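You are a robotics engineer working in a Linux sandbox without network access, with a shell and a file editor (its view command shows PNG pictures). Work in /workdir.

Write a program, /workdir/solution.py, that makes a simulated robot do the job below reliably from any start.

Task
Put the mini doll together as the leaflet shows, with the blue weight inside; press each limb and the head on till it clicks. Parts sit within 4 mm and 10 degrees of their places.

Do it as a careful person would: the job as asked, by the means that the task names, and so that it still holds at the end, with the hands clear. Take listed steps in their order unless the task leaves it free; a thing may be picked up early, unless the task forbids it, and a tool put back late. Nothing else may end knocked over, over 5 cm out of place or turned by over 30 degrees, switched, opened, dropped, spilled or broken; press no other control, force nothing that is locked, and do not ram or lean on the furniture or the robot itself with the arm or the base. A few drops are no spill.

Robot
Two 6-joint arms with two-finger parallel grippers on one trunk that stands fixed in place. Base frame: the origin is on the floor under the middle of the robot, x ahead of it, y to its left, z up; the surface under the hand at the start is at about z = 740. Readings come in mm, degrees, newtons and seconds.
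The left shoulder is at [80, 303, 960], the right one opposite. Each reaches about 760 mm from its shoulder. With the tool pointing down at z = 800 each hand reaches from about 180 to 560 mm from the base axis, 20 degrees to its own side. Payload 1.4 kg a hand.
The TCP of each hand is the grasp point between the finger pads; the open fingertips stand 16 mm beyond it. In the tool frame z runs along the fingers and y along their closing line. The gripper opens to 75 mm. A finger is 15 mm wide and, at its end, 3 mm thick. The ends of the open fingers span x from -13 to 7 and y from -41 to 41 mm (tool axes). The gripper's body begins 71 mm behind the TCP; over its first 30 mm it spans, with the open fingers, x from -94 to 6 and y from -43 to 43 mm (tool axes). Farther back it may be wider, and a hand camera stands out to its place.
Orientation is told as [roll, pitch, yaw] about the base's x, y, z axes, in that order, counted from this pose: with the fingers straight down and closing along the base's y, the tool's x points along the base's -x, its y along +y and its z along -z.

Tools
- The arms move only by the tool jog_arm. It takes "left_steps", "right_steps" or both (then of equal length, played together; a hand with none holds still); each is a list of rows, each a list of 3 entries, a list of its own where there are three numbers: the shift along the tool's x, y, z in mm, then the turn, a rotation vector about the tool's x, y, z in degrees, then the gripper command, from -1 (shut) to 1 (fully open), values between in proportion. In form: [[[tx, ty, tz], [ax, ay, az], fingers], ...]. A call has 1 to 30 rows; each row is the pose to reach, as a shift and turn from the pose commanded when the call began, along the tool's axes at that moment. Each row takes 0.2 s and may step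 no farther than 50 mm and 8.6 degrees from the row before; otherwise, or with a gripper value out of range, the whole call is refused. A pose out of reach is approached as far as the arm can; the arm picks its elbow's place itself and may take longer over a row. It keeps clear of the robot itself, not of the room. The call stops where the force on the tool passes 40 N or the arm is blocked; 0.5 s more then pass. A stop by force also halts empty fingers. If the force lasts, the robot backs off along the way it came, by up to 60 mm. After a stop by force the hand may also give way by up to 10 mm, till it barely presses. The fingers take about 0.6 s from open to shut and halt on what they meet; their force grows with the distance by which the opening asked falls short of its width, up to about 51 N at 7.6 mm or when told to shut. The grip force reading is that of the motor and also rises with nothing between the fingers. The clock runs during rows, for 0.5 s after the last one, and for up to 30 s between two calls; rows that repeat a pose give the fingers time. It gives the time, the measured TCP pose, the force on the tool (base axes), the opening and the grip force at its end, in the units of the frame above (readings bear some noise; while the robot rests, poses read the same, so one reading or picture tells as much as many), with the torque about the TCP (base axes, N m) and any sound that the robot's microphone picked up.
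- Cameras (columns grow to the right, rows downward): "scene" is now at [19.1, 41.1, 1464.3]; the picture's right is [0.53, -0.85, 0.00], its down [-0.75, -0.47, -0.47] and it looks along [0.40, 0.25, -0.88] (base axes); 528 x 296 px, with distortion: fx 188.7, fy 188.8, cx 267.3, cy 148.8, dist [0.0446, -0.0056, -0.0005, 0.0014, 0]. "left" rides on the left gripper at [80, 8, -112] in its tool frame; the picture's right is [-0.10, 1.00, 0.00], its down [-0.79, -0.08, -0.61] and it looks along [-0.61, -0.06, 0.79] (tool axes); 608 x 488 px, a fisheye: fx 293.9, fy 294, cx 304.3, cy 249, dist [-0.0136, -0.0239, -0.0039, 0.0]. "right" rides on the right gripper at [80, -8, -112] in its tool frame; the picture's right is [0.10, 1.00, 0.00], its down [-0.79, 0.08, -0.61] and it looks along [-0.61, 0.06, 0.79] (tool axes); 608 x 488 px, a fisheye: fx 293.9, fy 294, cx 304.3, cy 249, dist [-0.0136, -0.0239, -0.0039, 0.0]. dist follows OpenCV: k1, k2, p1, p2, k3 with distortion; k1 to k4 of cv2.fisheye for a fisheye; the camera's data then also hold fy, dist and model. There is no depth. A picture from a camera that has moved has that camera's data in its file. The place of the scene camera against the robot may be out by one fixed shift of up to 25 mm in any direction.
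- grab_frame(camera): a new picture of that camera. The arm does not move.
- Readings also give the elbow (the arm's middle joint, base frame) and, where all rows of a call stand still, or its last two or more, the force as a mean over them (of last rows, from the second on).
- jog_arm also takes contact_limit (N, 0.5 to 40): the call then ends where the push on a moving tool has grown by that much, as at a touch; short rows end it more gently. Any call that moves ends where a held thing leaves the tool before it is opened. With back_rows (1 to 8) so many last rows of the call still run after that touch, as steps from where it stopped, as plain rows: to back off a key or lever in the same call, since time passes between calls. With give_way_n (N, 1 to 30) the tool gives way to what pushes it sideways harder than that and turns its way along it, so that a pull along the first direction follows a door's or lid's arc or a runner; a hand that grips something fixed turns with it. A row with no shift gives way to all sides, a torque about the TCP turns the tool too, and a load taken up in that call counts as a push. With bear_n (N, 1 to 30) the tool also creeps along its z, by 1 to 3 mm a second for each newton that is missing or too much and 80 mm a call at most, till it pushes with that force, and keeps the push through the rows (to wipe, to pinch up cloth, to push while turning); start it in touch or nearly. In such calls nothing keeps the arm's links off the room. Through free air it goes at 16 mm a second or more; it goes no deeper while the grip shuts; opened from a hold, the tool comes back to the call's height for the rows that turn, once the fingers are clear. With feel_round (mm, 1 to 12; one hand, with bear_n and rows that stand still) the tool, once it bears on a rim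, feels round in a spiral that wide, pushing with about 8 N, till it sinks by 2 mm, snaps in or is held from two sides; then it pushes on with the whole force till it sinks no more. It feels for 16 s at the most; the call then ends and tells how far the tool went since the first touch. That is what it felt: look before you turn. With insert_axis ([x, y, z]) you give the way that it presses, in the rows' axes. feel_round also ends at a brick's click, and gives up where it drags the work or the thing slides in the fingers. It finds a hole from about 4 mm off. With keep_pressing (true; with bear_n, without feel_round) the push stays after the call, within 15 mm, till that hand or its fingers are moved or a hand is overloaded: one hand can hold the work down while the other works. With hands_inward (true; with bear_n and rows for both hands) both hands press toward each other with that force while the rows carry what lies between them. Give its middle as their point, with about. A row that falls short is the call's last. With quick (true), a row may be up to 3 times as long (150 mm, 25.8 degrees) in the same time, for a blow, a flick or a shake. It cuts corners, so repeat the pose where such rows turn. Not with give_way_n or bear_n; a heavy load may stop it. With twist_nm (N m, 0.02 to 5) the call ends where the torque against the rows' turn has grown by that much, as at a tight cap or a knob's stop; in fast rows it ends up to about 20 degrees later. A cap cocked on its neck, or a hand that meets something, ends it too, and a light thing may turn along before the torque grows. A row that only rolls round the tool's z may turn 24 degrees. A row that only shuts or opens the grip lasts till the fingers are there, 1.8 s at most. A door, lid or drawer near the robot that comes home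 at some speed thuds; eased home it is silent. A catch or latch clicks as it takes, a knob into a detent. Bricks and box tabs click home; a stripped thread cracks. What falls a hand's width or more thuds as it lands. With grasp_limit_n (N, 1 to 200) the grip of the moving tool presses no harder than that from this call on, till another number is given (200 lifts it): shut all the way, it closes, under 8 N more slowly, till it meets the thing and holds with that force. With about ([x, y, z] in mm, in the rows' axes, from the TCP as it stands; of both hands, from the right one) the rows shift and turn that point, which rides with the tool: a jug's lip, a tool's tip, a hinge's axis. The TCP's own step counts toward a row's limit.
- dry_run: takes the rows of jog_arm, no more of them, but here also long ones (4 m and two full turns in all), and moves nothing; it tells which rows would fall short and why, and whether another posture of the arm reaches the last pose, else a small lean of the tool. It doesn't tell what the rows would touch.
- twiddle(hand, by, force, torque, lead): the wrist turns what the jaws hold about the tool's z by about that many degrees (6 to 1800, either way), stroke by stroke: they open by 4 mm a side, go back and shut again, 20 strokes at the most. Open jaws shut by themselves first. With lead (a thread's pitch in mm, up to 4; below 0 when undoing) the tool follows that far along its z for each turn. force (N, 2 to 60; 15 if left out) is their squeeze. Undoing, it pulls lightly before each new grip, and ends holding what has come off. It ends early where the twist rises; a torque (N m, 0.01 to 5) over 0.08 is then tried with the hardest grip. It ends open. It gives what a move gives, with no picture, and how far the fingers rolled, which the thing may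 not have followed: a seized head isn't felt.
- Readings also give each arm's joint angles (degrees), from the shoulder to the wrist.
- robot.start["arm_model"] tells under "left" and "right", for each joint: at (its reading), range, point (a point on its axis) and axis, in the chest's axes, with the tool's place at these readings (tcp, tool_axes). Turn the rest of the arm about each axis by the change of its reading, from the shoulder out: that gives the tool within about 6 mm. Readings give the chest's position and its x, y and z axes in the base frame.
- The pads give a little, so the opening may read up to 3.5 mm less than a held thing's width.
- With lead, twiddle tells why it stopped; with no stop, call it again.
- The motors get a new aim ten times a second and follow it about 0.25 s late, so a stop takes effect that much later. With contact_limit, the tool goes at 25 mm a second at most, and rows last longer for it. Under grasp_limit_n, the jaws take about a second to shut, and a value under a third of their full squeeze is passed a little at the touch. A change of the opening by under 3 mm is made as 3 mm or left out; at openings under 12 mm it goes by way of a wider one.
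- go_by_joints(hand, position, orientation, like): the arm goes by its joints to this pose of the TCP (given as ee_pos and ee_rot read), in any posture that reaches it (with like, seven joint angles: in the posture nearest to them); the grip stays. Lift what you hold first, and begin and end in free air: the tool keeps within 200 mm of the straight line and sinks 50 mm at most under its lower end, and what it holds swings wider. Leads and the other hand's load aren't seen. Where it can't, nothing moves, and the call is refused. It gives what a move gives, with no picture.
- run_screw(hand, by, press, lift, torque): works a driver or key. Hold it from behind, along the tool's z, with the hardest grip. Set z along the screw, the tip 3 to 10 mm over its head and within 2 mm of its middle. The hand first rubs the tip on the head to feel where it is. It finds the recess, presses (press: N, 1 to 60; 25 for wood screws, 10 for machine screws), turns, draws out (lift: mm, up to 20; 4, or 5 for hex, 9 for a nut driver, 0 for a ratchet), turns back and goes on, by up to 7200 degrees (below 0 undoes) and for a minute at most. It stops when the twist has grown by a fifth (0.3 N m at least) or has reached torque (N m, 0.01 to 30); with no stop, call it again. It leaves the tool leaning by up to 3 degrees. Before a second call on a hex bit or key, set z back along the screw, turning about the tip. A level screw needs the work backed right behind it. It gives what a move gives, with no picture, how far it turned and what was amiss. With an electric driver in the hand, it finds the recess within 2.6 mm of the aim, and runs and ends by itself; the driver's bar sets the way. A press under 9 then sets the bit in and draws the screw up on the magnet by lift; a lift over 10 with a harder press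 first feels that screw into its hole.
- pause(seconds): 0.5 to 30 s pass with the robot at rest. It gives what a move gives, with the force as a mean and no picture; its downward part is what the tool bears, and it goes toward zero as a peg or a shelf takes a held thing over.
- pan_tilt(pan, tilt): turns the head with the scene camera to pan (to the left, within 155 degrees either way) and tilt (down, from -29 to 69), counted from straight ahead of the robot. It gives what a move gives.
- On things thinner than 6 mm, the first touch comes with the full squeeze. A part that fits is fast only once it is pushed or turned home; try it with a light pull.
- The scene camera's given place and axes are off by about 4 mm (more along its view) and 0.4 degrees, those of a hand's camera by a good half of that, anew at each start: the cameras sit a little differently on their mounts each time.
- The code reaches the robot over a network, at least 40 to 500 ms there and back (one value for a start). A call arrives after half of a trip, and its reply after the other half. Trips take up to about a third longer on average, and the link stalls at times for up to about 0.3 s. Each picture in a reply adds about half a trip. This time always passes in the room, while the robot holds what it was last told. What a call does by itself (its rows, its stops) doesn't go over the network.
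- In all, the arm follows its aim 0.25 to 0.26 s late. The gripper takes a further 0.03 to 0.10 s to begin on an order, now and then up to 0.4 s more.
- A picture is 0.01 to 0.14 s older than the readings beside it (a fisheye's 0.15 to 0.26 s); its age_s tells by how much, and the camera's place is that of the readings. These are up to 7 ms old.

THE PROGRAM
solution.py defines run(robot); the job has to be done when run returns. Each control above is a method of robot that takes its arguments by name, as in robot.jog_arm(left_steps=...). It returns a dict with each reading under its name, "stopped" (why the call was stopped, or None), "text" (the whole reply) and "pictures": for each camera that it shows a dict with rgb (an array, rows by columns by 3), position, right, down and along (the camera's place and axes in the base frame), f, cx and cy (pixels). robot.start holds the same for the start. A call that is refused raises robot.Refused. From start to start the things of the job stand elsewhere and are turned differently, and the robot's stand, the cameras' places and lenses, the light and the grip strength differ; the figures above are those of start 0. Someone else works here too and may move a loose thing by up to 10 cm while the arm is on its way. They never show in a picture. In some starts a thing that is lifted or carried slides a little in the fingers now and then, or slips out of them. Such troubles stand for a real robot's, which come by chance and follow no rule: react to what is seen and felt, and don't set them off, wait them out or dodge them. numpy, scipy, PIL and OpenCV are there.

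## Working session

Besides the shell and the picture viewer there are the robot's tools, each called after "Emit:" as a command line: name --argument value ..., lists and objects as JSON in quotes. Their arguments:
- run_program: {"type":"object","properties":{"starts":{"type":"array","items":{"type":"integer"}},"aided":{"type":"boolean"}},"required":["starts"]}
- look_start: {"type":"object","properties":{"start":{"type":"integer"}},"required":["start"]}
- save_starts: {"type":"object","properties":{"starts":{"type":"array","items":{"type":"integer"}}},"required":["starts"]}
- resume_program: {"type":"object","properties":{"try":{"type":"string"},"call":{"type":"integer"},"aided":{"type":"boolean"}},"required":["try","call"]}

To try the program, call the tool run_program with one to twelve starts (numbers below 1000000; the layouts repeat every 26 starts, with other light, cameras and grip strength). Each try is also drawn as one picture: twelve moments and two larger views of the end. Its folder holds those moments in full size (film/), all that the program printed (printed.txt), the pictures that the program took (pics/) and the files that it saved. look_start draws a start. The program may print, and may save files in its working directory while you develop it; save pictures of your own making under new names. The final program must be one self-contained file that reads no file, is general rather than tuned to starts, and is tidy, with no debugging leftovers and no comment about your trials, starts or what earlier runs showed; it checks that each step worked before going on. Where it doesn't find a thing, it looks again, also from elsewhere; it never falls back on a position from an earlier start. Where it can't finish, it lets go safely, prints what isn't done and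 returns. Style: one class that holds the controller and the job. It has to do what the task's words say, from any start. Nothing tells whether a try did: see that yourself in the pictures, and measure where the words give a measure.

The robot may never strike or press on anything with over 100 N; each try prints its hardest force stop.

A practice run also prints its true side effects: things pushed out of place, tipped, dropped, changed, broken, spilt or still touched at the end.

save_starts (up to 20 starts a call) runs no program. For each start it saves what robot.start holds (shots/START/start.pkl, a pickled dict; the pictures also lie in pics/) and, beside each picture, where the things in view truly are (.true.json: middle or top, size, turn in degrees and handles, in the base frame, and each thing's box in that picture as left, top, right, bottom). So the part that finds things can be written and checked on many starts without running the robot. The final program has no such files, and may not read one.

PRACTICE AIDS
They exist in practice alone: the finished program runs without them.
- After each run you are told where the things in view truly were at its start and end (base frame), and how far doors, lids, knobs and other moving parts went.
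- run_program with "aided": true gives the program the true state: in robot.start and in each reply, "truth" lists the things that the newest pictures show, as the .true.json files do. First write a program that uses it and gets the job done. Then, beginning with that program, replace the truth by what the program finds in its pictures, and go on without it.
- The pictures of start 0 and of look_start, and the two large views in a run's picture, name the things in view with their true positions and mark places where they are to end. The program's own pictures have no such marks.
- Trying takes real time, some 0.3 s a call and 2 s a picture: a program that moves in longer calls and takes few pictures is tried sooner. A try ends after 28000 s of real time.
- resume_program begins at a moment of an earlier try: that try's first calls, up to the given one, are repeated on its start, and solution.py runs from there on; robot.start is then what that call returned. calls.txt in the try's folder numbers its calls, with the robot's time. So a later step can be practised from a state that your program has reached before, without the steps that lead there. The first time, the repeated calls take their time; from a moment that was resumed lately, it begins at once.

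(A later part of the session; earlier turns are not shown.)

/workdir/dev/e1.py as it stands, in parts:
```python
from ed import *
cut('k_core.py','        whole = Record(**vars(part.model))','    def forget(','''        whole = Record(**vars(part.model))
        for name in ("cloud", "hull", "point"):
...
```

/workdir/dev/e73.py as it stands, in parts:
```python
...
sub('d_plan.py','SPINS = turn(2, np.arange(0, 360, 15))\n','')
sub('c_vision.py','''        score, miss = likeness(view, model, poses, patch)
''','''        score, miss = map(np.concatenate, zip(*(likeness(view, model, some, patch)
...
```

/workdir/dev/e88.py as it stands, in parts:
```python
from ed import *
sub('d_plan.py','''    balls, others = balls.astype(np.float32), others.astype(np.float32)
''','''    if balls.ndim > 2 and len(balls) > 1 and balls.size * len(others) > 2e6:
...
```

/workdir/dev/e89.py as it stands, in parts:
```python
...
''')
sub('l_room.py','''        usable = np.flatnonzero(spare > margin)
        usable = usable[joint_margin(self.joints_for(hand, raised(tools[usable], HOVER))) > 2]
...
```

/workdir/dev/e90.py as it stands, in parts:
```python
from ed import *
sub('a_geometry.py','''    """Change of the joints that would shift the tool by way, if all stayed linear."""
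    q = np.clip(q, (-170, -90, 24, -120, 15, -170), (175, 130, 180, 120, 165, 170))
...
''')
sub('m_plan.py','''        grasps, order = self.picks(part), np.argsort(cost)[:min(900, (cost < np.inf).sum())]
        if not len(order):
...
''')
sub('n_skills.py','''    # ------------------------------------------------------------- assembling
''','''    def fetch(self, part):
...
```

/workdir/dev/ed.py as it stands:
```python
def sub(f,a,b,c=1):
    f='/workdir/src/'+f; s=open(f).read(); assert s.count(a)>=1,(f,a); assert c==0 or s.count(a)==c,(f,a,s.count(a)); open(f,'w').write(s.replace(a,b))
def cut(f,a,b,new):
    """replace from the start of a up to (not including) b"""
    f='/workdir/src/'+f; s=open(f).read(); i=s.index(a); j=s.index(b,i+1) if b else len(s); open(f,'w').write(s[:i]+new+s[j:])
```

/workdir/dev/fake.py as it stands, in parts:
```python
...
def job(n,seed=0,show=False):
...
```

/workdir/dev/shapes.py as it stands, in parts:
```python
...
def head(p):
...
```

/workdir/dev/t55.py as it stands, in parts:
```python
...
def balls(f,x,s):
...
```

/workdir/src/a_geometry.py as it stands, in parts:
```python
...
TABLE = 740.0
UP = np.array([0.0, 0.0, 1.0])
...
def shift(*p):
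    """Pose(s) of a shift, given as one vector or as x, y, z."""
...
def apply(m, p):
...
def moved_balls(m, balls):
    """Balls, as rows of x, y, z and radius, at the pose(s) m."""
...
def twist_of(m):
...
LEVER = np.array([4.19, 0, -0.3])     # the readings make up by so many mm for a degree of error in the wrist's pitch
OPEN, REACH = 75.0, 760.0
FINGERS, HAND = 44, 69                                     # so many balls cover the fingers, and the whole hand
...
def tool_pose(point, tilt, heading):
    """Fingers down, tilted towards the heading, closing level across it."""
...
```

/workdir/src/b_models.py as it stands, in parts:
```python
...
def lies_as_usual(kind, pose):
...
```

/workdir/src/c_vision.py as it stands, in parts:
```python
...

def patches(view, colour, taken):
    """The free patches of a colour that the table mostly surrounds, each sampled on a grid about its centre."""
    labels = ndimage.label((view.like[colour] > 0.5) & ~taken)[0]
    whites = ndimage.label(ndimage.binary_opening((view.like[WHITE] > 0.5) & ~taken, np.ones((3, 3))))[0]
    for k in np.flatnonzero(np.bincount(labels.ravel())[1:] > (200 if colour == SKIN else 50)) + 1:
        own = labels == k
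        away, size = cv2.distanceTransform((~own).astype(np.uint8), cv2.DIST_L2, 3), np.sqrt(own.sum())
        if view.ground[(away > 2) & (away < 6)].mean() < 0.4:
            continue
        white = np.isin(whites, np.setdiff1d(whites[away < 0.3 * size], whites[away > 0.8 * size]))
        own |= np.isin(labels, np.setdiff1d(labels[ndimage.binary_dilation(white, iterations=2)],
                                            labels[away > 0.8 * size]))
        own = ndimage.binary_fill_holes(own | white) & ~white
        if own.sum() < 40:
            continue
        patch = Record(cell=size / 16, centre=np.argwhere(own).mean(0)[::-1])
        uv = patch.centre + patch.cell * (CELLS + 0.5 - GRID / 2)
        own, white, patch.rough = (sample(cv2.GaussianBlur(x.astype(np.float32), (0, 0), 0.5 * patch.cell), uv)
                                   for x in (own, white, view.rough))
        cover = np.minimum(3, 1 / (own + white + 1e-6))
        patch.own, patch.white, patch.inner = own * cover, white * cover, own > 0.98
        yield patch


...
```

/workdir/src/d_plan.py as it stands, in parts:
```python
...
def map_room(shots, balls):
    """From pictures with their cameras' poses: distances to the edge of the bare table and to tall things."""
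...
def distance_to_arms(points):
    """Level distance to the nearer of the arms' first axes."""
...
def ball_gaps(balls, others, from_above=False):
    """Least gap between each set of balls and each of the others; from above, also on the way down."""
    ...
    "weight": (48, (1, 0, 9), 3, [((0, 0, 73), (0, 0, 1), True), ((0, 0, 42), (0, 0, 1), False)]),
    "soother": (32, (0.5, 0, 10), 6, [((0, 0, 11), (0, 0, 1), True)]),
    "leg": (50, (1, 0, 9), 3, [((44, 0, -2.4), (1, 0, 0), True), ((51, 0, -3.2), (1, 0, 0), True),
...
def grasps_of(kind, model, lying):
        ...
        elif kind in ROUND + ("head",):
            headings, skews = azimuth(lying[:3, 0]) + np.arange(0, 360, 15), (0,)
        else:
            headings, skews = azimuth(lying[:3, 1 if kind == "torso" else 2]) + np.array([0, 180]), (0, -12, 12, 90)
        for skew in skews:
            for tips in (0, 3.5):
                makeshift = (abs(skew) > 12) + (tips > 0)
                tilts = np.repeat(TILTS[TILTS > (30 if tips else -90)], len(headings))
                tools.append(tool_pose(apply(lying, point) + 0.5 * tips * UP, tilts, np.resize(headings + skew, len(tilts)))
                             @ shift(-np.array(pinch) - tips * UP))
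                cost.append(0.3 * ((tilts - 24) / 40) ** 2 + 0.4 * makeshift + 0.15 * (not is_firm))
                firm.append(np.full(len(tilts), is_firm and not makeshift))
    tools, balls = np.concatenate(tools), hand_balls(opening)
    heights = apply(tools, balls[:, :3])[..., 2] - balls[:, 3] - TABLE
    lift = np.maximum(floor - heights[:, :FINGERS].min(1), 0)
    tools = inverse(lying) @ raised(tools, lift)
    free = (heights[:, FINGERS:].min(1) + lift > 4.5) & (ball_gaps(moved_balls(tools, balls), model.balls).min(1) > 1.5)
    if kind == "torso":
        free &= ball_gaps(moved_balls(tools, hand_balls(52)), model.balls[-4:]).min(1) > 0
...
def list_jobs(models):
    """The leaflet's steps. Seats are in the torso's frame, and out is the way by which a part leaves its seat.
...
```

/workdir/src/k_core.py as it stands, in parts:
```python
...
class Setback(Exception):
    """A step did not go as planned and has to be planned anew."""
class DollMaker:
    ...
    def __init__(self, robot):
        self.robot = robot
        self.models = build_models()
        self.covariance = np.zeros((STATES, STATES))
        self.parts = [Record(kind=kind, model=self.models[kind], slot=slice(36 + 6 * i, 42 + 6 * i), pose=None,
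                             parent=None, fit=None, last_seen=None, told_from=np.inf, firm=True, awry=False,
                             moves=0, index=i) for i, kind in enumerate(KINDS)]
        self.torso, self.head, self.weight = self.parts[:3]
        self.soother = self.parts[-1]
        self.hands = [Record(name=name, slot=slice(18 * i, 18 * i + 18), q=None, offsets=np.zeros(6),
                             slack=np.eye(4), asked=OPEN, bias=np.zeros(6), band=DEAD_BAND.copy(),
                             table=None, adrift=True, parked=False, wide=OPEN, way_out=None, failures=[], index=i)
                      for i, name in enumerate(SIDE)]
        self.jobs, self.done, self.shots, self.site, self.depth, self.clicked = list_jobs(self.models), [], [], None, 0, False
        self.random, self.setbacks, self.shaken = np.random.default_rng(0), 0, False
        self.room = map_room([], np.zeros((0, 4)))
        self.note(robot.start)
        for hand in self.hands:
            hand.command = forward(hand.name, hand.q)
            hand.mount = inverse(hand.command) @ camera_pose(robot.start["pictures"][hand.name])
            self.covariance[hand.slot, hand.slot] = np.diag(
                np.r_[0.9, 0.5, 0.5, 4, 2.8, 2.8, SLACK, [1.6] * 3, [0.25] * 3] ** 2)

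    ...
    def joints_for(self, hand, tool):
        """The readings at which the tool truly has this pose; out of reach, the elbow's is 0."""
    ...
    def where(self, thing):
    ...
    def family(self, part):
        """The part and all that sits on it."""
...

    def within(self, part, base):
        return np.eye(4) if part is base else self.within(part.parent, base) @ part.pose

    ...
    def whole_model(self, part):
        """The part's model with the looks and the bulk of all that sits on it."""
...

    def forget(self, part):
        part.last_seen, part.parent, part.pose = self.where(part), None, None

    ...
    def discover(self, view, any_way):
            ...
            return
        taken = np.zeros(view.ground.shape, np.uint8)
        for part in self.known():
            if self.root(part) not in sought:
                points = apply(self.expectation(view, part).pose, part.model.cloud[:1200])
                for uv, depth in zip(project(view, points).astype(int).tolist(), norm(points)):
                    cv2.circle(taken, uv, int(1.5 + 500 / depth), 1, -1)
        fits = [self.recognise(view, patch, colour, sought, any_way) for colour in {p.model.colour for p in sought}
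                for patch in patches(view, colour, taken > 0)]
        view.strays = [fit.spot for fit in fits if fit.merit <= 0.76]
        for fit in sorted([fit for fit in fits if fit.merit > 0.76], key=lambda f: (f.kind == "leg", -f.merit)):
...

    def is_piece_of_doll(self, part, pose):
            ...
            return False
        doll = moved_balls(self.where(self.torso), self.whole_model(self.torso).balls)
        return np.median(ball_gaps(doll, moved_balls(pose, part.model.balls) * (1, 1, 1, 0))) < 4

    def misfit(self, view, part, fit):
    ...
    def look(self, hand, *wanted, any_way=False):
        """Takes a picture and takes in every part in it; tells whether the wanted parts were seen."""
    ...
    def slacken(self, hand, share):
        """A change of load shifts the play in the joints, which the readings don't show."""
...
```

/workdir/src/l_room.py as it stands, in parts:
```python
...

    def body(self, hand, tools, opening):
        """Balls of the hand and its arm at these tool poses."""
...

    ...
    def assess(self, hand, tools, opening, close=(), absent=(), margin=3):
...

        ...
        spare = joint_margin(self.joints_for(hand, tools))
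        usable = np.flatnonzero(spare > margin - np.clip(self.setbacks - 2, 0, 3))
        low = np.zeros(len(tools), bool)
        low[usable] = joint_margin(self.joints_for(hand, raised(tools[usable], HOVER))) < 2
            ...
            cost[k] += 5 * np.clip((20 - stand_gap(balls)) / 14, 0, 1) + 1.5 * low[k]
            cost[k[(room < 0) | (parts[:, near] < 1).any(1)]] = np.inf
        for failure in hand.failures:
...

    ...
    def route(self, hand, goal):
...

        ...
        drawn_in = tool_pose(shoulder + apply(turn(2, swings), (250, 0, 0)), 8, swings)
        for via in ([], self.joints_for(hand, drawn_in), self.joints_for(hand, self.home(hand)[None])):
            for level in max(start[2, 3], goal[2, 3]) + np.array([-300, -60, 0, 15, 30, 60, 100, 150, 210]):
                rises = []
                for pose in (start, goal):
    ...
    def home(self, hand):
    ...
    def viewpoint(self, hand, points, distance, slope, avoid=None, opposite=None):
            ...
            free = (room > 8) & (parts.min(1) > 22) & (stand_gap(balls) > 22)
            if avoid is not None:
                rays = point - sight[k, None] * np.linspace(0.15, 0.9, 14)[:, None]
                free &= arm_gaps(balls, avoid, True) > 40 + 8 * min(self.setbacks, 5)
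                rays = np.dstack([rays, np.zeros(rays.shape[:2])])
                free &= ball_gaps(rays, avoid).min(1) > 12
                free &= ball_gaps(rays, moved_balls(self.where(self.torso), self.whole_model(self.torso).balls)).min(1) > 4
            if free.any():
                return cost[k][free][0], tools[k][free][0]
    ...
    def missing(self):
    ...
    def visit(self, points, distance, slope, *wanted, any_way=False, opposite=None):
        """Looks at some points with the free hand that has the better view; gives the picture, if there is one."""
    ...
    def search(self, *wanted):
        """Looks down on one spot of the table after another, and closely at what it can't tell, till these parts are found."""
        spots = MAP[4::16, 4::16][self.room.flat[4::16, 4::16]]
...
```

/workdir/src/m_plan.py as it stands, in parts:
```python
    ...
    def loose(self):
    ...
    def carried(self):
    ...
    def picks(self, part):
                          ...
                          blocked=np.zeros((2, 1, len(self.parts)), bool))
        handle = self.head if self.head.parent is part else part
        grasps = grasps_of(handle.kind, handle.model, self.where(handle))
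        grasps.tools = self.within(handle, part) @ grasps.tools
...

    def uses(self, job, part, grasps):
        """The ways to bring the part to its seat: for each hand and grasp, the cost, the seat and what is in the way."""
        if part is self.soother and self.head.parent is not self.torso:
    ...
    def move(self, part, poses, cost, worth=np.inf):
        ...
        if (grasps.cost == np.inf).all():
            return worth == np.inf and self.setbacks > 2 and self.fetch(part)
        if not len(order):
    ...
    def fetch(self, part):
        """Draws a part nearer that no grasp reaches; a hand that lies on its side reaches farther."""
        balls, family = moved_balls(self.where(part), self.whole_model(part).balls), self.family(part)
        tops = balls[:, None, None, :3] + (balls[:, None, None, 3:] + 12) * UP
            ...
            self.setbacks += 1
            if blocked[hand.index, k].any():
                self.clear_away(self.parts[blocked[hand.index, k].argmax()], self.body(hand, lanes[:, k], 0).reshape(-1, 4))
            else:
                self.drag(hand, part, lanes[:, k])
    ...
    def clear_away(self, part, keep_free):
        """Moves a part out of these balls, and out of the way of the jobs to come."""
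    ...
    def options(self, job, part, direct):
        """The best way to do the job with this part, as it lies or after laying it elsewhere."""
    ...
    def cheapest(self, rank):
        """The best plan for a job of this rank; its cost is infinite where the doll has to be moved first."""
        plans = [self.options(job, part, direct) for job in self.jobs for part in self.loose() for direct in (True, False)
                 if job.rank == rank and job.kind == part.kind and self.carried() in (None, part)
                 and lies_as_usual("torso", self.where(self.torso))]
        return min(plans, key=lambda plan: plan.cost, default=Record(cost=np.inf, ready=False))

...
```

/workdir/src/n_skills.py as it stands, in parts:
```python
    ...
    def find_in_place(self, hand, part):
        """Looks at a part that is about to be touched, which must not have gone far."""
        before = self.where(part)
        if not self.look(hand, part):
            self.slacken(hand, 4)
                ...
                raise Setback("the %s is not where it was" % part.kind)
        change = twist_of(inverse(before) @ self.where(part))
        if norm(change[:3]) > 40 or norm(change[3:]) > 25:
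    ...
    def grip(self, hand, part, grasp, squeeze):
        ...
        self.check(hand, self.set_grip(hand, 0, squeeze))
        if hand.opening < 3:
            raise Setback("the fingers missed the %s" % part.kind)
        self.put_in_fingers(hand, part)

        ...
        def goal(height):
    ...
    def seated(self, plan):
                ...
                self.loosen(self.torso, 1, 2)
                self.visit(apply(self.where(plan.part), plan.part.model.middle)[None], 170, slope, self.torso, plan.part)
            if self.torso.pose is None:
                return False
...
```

```bash
cd /workdir/dev; export OMP_NUM_THREADS=1 OPENBLAS_NUM_THREADS=1; cat > e2.py <<'E'
from ed import *
sub('c_vision.py','''def patches(view, colour, taken):
    """The free patches of a colour that the table mostly surrounds, each sampled on a grid about its centre."""
''','''def patches(view, colour, taken, span):
    """The free patches of a colour that the table mostly surrounds, each sampled on a grid about its centre.

    A patch takes in the nappy beside it and what lies just beyond, up to span times its own size.
    """
''')
sub('c_vision.py','''                                            labels[away > 0.8 * size]))''','''                                            labels[away > span * size]))''')
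sub('k_core.py','patches(view, colour, taken > 0)]','patches(view, colour, taken > 0, 2 if len(self.done) > 1 else 0.8)]')
E
python3 e2.py; sed -i 's/bool))/bool),2)/' r1.py r2.py; python3 r2.py | grep -v FORGET
```

```text
070_start238 572
  0.86 ['like 0.93 match 0.93 odd 5', 'like 0.93 match 0.93 odd 5'] [ 0.94 -0.33 -0.09] [ 0.96 -0.26 -0.07]
  0.84 ['like 0.93 match 0.93 odd 3', 'like 0.93 match 0.93 odd 3'] [ 0.94 -0.33 -0.09] [ 0.96 -0.26 -0.07]
  0.81 ['like 0.93 match 0.93 odd 8', 'like 0.93 match 0.93 odd 8'] [ 0.94 -0.33 -0.09] [ 0.86 -0.5  -0.07]
  0.78 ['like 0.93 match 0.93 odd 8', 'like 0.93 match 0.93 odd 8'] [ 0.94 -0.33 -0.08] [ 0.86 -0.5  -0.07]
070_start238 577
  0.85 ['like 0.94 match 0.91 odd 2', 'like 0.94 match 0.91 odd 2'] [ 0.94  0.34 -0.09] [ 0.96  0.26 -0.07]
  0.85 ['like 0.94 match 0.91 odd 6', 'like 0.94 match 0.91 odd 6'] [ 0.94  0.34 -0.09] [ 0.86  0.5  -0.07]
  0.78 ['like 0.94 match 0.91 odd 1', 'like 0.94 match 0.91 odd 1'] [ 0.94  0.34 -0.09] [ 0.96  0.26 -0.07]
  0.76 ['like 0.83 match 0.36 odd 4', 'like 0.91 match 0.55 odd 17'] [ 0.91  0.4  -0.09] [ 0.71  0.71 -0.07]
070_start238 579
  0.85 ['like 0.93 match 0.94 odd 9', 'like 0.93 match 0.94 odd 9'] [ 0.94  0.33 -0.08] [ 0.86  0.5  -0.07]
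  0.85 ['like 0.93 match 0.95 odd 1', 'like 0.93 match 0.95 odd 1'] [ 0.94  0.33 -0.08] [ 0.96  0.26 -0.07]
  0.82 ['like 0.93 match 0.94 odd 2', 'like 0.93 match 0.95 odd 2'] [ 0.94  0.33 -0.08] [ 0.96  0.26 -0.07]
  0.78 ['like 0.93 match 0.94 odd 10', 'like 0.93 match 0.94 odd 10'] [ 0.94  0.33 -0.08] [ 0.86  0.5  -0.07]
070_start238 587
  0.87 ['like 0.94 match 0.87 odd 4', 'like 0.94 match 0.87 odd 4'] [ 0.94  0.34 -0.08] [ 0.96  0.26 -0.07]
  0.82 ['like 0.89 match 0.42 odd 2', 'like 0.95 match 0.86 odd 6'] [ 0.94  0.34 -0.08] [ 0.96  0.26 -0.07]
  0.81 ['like 0.94 match 0.87 odd 7', 'like 0.94 match 0.87 odd 7'] [ 0.94  0.34 -0.08] [ 0.86  0.5  -0.07]
  0.80 ['like 0.90 match 0.43 odd 10', 'like 0.94 match 0.87 odd 12'] [ 0.94  0.34 -0.08] [ 1.    0.   -0.07]
070_start238 598
  0.85 ['like 0.94 match 0.97 odd 1', 'like 0.94 match 0.97 odd 1'] [ 0.94  0.34 -0.08] [ 0.96  0.26 -0.07]
  0.85 ['like 0.94 match 0.97 odd 5', 'like 0.94 match 0.97 odd 5'] [ 0.94  0.34 -0.08] [ 0.86  0.5  -0.07]
  0.84 ['like 0.94 match 0.97 odd 3', 'like 0.94 match 0.97 odd 3'] [ 0.94  0.34 -0.08] [ 0.96  0.26 -0.07]
  0.78 ['like 0.94 match 0.97 odd 17', 'like 0.94 match 0.97 odd 17'] [ 0.94  0.34 -0.08] [ 1.    0.   -0.07]
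```

```bash
cd /workdir/dev; export OMP_NUM_THREADS=1 OPENBLAS_NUM_THREADS=1; cat > e3.py <<'E'
from ed import *
sub('d_plan.py','"soother": (32, (0.5, 0, 10), 6,','"soother": (32, (0.5, 0, 10), 7.5,')
sub('l_room.py','''    def body(self, hand, tools, opening):''','''    def ceiling(self):
        """The height up to which a missing part may stand, anywhere on the table."""
        return max([TABLE + np.ptp(self.whole_model(part).hull, axis=0).max() for part in self.missing()], default=0)

    def body(self, hand, tools, opening):''')
sub('l_room.py','''        for via in ([], self.joints_for(hand, drawn_in), self.joints_for(hand, self.home(hand)[None])):
            for level in max(start[2, 3], goal[2, 3]) + np.array([-300, -60, 0, 15, 30, 60, 100, 150, 210]):
''','''        levels = max(start[2, 3], goal[2, 3]) + np.array([-300, -60, 0, 15, 30, 60, 100, 150, 210])
        for via in ([], self.joints_for(hand, drawn_in), self.joints_for(hand, self.home(hand)[None])):
            for level in np.unique(np.maximum(levels, self.ceiling() + 40)):
''')
sub('l_room.py','''            if avoid is not None:
                rays =''','''            if avoid is None:
                free &= (balls[..., 2] - balls[..., 3]).min(1) > self.ceiling()
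            else:
                rays =''')
sub('l_room.py','''        usable = np.flatnonzero(spare > margin - np.clip(self.setbacks - 2, 0, 3))
''','''        leeway = np.clip(self.setbacks - 2, 0, 3)
        usable = np.flatnonzero(spare > margin - leeway)
''')
sub('l_room.py','(parts[:, near] < 1).any(1)','(parts[:, near] < 1 - leeway).any(1)')
sub('m_plan.py','''            return worth == np.inf and self.setbacks > 2 and self.fetch(part)''','''            far = distance_to_arms(self.where(part)[:3, 3]) > FAR
            return far and worth == np.inf and self.setbacks > 2 and self.fetch(part)''')
sub('a_geometry.py','OPEN, REACH = 75.0, 760.0','OPEN, FAR, REACH = 75.0, 540.0, 760.0')
sub('m_plan.py','''        handle = self.head if self.head.parent is part else part
''','''        handle = self.handle(part)
''')
sub('k_core.py','''    def within(self, part, base):''','''    def handle(self, part):
        """What the fingers take of a part: once the head is on, it stands for the doll."""
        return self.head if self.head.parent is part else part

    def within(self, part, base):''')
cut('n_skills.py','        before = self.where(part)\n        if not self.look(hand, part):','        change = twist_of(','''        before, wanted = self.where(part), (part, self.handle(part))
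        for again in (False, True):
            self.slacken(hand, 4 * again)
            self.look(hand, *wanted, any_way=again)
            if part.pose is not None and any(p.fit and p.fit.good for p in wanted):
                break
        else:
            if part.pose is not None:
                self.forget(part)
            raise Setback("the %s is not where it was" % part.kind)
''')
sub('n_skills.py','''        if hand.opening < 3:
            raise Setback("the fingers missed''','''        if hand.opening < 3:
            self.forget(part)
            raise Setback("the fingers missed''')
E
python3 e3.py; cd ..; awk 'length>120{print FILENAME":"FNR": "length}' src/[a-w]_*.py; ./build.sh; python3 -m pyflakes solution.py 2>&1 | head; python3 - <<'E'
import re,collections
s=open('/workdir/solution.py').read()
names=collections.Counter(re.findall(r'[A-Za-z_]\w*',s))
print([n for n,c in names.items() if c==1 and (n.isupper() or re.search(r'def %s\b'%n,s))])
E
cat dev/fake.py
```

```text
src/d_plan.py:109: 124
src/k_core.py:38: 126
src/l_room.py:163: 123
src/l_room.py:224: 127
src/m_plan.py:104: 121
src/m_plan.py:190: 124
src/m_plan.py:291: 122
src/n_skills.py:235: 121
python3.13: No module named pyflakes
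['N', 'INTER_LINEAR', 'DIST_L2', '__init__']
from off import *
import time,traceback
class Fake(DollMaker):
    def setup(s,n,seed=0):
        s.room,poses=pickle.load(open('/workdir/tmp/room%d.pkl'%n,'rb')); s.log=[]; s.n=n; s.film=[]; s.random=np.random.default_rng(seed); s.calls=0; s.looks=0
        T=truth(n); d=np.median([min((p[:3,3]-P[:3,3] for k,P in T),key=norm) for p in poses if p is not None],0)*(1,1,0)
        for p,P in zip(s.parts,poses):
            if P is None: P=shift(d)@max((Q for k,Q in T if k==p.kind),key=lambda Q:min(norm(Q[:3,3]+d-x[:3,3]) for x in poses if x is not None))
            P=shift(P[0,3],P[1,3],TABLE)@turn(2,azimuth(P[:3,0]))@REST[p.kind]; s.assume(p,None,P,1,1)
        for h in s.hands: h.q=s.joints_for(h,s.home(h)); h.command=forward(h.name,h.q); h.parked=True; h.adrift=False; h.band*=0; h.view=Record(focal=np.array([294., 294]), centre=np.array([304., 246]), lens=[0, -.0039, -.0239, -.0136, 1], green=np.zeros((488, 608)))
    def survey(s): pass
    def refresh_map(s): pass
    def put_on_table(s,part):
        P=s.where(part)
        if (P@inverse(REST[part.kind]))[2,2]>.9: part.pose=shift(P[0,3],P[1,3],TABLE)@turn(2,azimuth(P[:3,0]))@REST[part.kind]
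    def look(s,hand,*w,**k):
        s.looks+=1
        for p in s.parts: p.fit=Record(good=True)
        return True
    def follow(s,hand,path,learn=True,extra=0):
        s.calls+=1; m=joint_margin(path).min()
        if m<0: s.log.append('LIMIT%.0f'%m)
        hand.q=path[-1].copy(); hand.command=forward(hand.name,hand.q); hand.opening=hand.asked or hand.opening; return True
    def play(s,plans,**o): s.clicked=True; return True
    def watch(s,plan,t=0):
        s.looks+=2
        pass
    def strain(s,*a): return np.zeros(6)
    def set_grip(s,hand,o,*a,**k): hand.opening=o or max(hand.asked-26,8); hand.asked=o; return True
    def shot(s): s.film.append(([(p.kind,moved_balls(s.where(p),p.model.balls)) for p in s.known()],[s.body(h,s.where(h),h.opening) for h in s.hands],s.log[-1]))
    def pick(s,hand,part,grasp):
        s.log.append('%s:%s(%d)'%(hand.name[0].upper(),part.kind.replace('left ','l').replace('right ','r'),round(float(tilt_of(s.where(part)@grasp))))); super().pick(hand,part,grasp); s.shot()
    def put_down(s,hand,part,st):
        s.log[-1]+='>%d,%d,%d'%(st[0,3],st[1,3],azimuth(st[:3,0])); super().put_down(hand,part,st); s.shot()
    def engage(s,plan):
        super().engage(plan); s.log[-1]+='*%d%s'%(tilt_of(s.where(plan.hand)),'' if len(plan.watchers)>1 else ' NOOBS'); s.shot()
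        g=ball_gaps(*[s.body(h,s.where(h),h.opening) for h in s.hands]).min()
        if g<10: s.log.append('ARMS%.0f'%g)
    def hold(s,plan):
        super().hold(plan)
        if plan.part is s.soother:
            t=inverse(s.where(s.torso))@s.where(plan.holder)
            s.log.append('HOLD(tilt%d head%d apart%.0f)'%(tilt_of(t),azimuth(t[:3,1])-90,ball_gaps(s.body(plan.holder,s.where(plan.holder),56),s.body(plan.hand,s.aimed(plan,0),10)).min()))
    def route(s,hand,goal):
        path=super().route(hand,goal); c=s.clearance(hand,path).min()
        if c<3:
            cs=s.clearance(hand,path); k=cs.argmin(); b=s.body(hand,forward(hand.name,path[k]),hand.opening if s.held(hand) else hand.asked); room,parts=s.gaps(b,s.family(s.held(hand)) if s.held(hand) else ()); o=s.other(hand)
            s.log.append('CLOSE%.0f[%s %d/%d room%.0f %s%.0f arms%.0f]'%(c,hand.name[0],k,len(path),room,s.parts[parts.argmin()].kind,parts.min(),ball_gaps(b,s.body(o,s.where(o),o.opening)).min()))
        return path
def draw(s):
    ims=[]
    for parts,hands,name in s.film:
        r=s.room; im=cv2.resize(np.dstack([(r.tall<0)*155,(r.edge>0)*60+r.flat*30,r.flat*(r.edge<=0)*100]).astype(np.uint8)[10:95,45:145],None,fx=4,fy=4,interpolation=0)
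        def circ(b,c,t): 
            for x,y,z,q in b: cv2.circle(im,(int((y+455)*.4),int((x+5)*.4)),int(q*.4),c,t)
        for k,b in parts: circ(b,{'weight':(255,100,0),'soother':(255,255,0),'torso':(255,255,255),'head':(50,80,160)}.get(k,(120,160,255)),-1)
        for b in hands: circ(b[::2],(160,160,160),1)
        ims.append(im[::-1,::-1].copy())
    sheet(ims,[f[2] for f in s.film],n=5)
def job(n,seed=0,show=False):
    s=maker(survey_replies(0)[0],Fake); s.setup(n,seed); t=time.time()
    try:
        for i in range(24):
            if not s.jobs: break
            plan=s.prepare()
            if plan:
                s.assemble(plan)
                for p in s.parts: p.moves=0
    except Setback as e:
        s.log.append('SETBACK %s'%e)
        if show: traceback.print_exc()
    print('%2d %3.0fs moves %d left %d |'%(n,time.time()-t,sum('>' in l for l in s.log),len(s.jobs)),' '.join(s.log),flush=True)
    if show: draw(s); print(s.calls,s.looks)
    return s
def j2(n): job(n%26,n//26)
if __name__=='__main__':
    if len(sys.argv)==2: job(int(sys.argv[1])%26,int(sys.argv[1])//26,True)
    else:
        from multiprocessing import Pool
        Pool(2).map(j2,[int(a) for a in sys.argv[1:]] or range(26),1)
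```

```bash
cd /workdir/dev; export OMP_NUM_THREADS=1 OPENBLAS_NUM_THREADS=1; cat > e4.py <<'E'
from ed import *
sub('d_plan.py','''                tools.append(tool_pose(apply(lying, point) + 0.5 * tips * UP, tilts, np.resize(headings + skew, len(tilts)))
                             @ shift(-np.array(pinch) - tips * UP))
''','''                fan = tool_pose(apply(lying, point) + 0.5 * tips * UP, tilts, np.resize(headings + skew, len(tilts)))
                tools.append(fan @ shift(-np.array(pinch) - tips * UP))
''')
sub('k_core.py','''        self.jobs, self.done, self.shots, self.site, self.depth, self.clicked = list_jobs(self.models), [], [], None, 0, False
        self.random, self.setbacks, self.shaken = np.random.default_rng(0), 0, False
        self.room = map_room([], np.zeros((0, 4)))
''','''        self.jobs, self.done, self.setbacks = list_jobs(self.models), [], 0
        self.shots, self.room = [], map_room([], np.zeros((0, 4)))
        self.site, self.depth, self.random = None, 0, np.random.default_rng(0)
        self.clicked = self.shaken = False
''')
sub('l_room.py','''                rays = np.dstack([rays, np.zeros(rays.shape[:2])])
                free &= ball_gaps(rays, avoid).min(1) > 12
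                free &= ball_gaps(rays, moved_balls(self.where(self.torso), self.whole_model(self.torso).balls)).min(1) > 4
''','''                rays = np.dstack([rays, np.zeros(rays.shape[:2])])
                free &= (ball_gaps(rays, avoid).min(1) > 12) & (ball_gaps(rays, self.bulk(self.torso)).min(1) > 4)
''')
sub('k_core.py','''    def forget(self, part):''','''    def bulk(self, part):
        """Balls that cover the part and all that sits on it, where it is."""
        return np.vstack([moved_balls(self.where(p), p.model.balls) for p in self.family(part)])

    def forget(self, part):''')
sub('k_core.py','''        doll = moved_balls(self.where(self.torso), self.whole_model(self.torso).balls)
        return np.median(ball_gaps(doll, moved_balls(pose, part.model.balls) * (1, 1, 1, 0))) < 4
''','''        return np.median(ball_gaps(self.bulk(self.torso), moved_balls(pose, part.model.balls) * (1, 1, 1, 0))) < 4
''')
sub('m_plan.py','balls, family = moved_balls(self.where(part), self.whole_model(part).balls), self.family(part)','balls, family = self.bulk(part), self.family(part)')
sub('l_room.py','"""Looks down on one spot of the table after another, and closely at what it can\'t tell, till these parts are found."""','"""Looks down on spot after spot, and closely at what it can\'t tell, till these parts are found."""')
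sub('m_plan.py','"""The ways to bring the part to its seat: for each hand and grasp, the cost, the seat and what is in the way."""','"""The ways to bring the part to its seat: for each hand and grasp the cost, seat and what is in the way."""')
sub('m_plan.py','''            if blocked[hand.index, k].any():
                self.clear_away(self.parts[blocked[hand.index, k].argmax()], self.body(hand, lanes[:, k], 0).reshape(-1, 4))
''','''            in_way = blocked[hand.index, k]
            if in_way.any():
                self.clear_away(self.parts[in_way.argmax()], self.body(hand, lanes[:, k], 0).reshape(-1, 4))
''')
sub('m_plan.py','''        plans = [self.options(job, part, direct) for job in self.jobs for part in self.loose() for direct in (True, False)
                 if job.rank == rank and job.kind == part.kind and self.carried() in (None, part)
                 and lies_as_usual("torso", self.where(self.torso))]
''','''        parts = [part for part in self.loose() if self.carried() in (None, part)]
        plans = [self.options(job, part, direct) for job in self.jobs for part in parts for direct in (True, False)
                 if job.rank == rank and job.kind == part.kind and lies_as_usual("torso", self.where(self.torso))]
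''')
sub('m_plan.py','''    def uses(self''','''    def uses(self''')
sub('n_skills.py','''                self.visit(apply(self.where(plan.part), plan.part.model.middle)[None], 170, slope, self.torso, plan.part)
''','''                middle = apply(self.where(plan.part), plan.part.model.middle)
                self.visit(middle[None], 170, slope, self.torso, plan.part)
''')
E
python3 e4.py; cd ..; awk 'length>120{print FILENAME":"FNR": "length}' src/[a-w]_*.py; ./build.sh x_dev.py; cd dev; timeout 570 python3 fake.py 0 1 2 3 4 5 6 7 8 9 10 11 12 13 | cut -c1-260
```

```text
 0  27s moves 2 left 0 | L:torso(32)>495,-71,-178 L:weight(40)*39 R:leg(48)*48 L:leg(48)*48 L:rarm(48)*44 L:larm(32)>376,252,-85 R:larm(48)*44 L:head(40)*39 L:soother(-24) HOLD(tilt56 head-104 apart82)*66
 1  37s moves 4 left 0 | L:torso(24)>458,130,171 L:weight(16)*16 R:leg(48)*47 R:leg(32)>555,-78,-171 L:leg(48)*47 L:rarm(48)*44 R:larm(24)>519,43,-111 R:larm(48)*44 L:soother(40)>520,32,-36 R:head(40)*39 L:soother(-24) HOLD(tilt55 head-89 apart87)*65
 2  30s moves 4 left 0 | L:torso(24)>481,37,162 L:weight(40)*39 R:leg(48)*48 L:soother(24)>489,139,24 L:leg(48)*48 R:larm(24)>638,-99,-116 R:larm(48)*44 L:rarm(32)>634,143,112 L:rarm(48)*44 R:head(32)*31 L:soother(-24) HOLD(tilt56 head-89 apart89)*65
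 3  44s moves 4 left 0 | L:torso(24)>447,143,-178 L:weight(16)*15 L:leg(0)>312,182,-123 R:leg(48)*47 L:leg(24)>307,-133,43 L:leg(44)*44 CLOSE2[r 5/8 room39 weight39 arms12] R:larm(48)*44 R:rarm(24)>364,-34,126 L:rarm(48)*44 R:head(40)*39 R:soother(-24) HOLD(ti
 4  27s moves 3 left 0 | L:torso(32)>480,-96,-175 L:weight(40)*40 R:leg(48)*47 L:leg(48)*48 L:rarm(48)*44 L:larm(32)>456,45,-170 R:larm(48)*43 L:soother(32)>470,34,27 L:head(44)*43 L:soother(-24) HOLD(tilt43 head-104 apart84)*66
 5  26s moves 4 left 0 | L:torso(16)>451,106,173 L:weight(16)*15 R:leg(48)*48 L:leg(48)*48 L:rarm(48)*44 R:larm(48)>576,-3,-107 R:larm(48)*44 R:head(60)>528,43,100 R:soother(40)>550,-69,18 L:head(24)*23 R:soother(-24) HOLD(tilt55 head89 apart89)*65
 6  30s moves 3 left 0 | R:torso(24)>456,-215,-177 R:weight(40)*40 L:leg(48)*48 R:leg(16)>345,20,-113 R:leg(44)*44 CLOSE2[l 11/12 room101 weight39 arms12] L:rarm(48)*44 L:larm(32)>460,-32,172 R:larm(48)*44 R:head(16)*15 L:soother(-16) HOLD(tilt44 head-104 apar
 7  34s moves 5 left 0 | L:torso(24)>523,73,174 L:weight(60)>586,135,-19 L:weight(24)*24 R:leg(48)*47 L:leg(48)*48 R:larm(48)>634,-140,-132 R:larm(48)*44 L:rarm(32)>626,190,132 L:rarm(48)*44 R:soother(32)>570,-148,-52 R:head(44)*43 R:soother(-24) HOLD(tilt55 h
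 8  30s moves 4 left 0 | L:torso(24)>489,166,177 L:weight(16)*16 R:leg(48)*47 L:leg(48)*47 L:larm(40)>585,2,-112 R:larm(48)*44 L:rarm(40)>646,141,119 L:rarm(48)*44 R:head(32)>500,-39,-141 L:head(24)*23 R:soother(-24) HOLD(tilt43 head-255 apart84)*66
 9  30s moves 4 left 0 | R:torso(32)>532,35,169 L:weight(32)*32 L:leg(48)*47 R:head(24)>562,-303,147 R:leg(48)*47 L:rarm(48)*44 R:larm(32)>601,-97,-131 R:larm(48)*44 L:soother(40)>550,186,-15 R:head(40)*39 L:soother(-24) HOLD(tilt55 head-104 apart82)*65
10  32s moves 4 left 0 | R:torso(40)>506,87,-176 L:weight(24)*24 R:leg(48)*48 L:leg(48)*48 R:larm(48)*44 L:rarm(32)>652,327,140 L:rarm(48)*44 L:head(32)>559,215,-100 R:soother(32)>520,-85,-84 L:head(16)*15 R:soother(-24) HOLD(tilt43 head-255 apart84)*66
11  25s moves 2 left 0 | L:torso(32)>520,33,172 L:weight(32)*32 R:leg(48)*47 L:leg(48)*47 L:rarm(48)*44 L:larm(44)>421,-96,-88 R:larm(48)*43 R:head(32)*31 L:soother(-24) HOLD(tilt55 head-104 apart82)*66
12  36s moves 3 left 0 | L:torso(24)>462,131,-168 L:weight(24)*24 R:leg(44)*44 CLOSE2[l 9/11 room101 weight39 arms12] L:leg(44)*44 CLOSE2[r 5/7 room76 weight39 arms12] L:rarm(16)>553,241,-176 L:rarm(48)*44 L:larm(32)>482,-70,-70 R:larm(48)*44 L:head(24)*23 R:s
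13  29s moves 5 left 0 | L:torso(32)>526,-25,-176 R:weight(52)*52 R:leg(48)*48 L:leg(48)*48 R:larm(32)>655,-173,-124 R:larm(48)*44 L:rarm(32)>619,109,117 L:rarm(48)*44 R:head(40)>589,-285,-130 R:soother(48)>516,-355,0 R:head(32)*31 R:soother(-24) HOLD(tilt55 h
```

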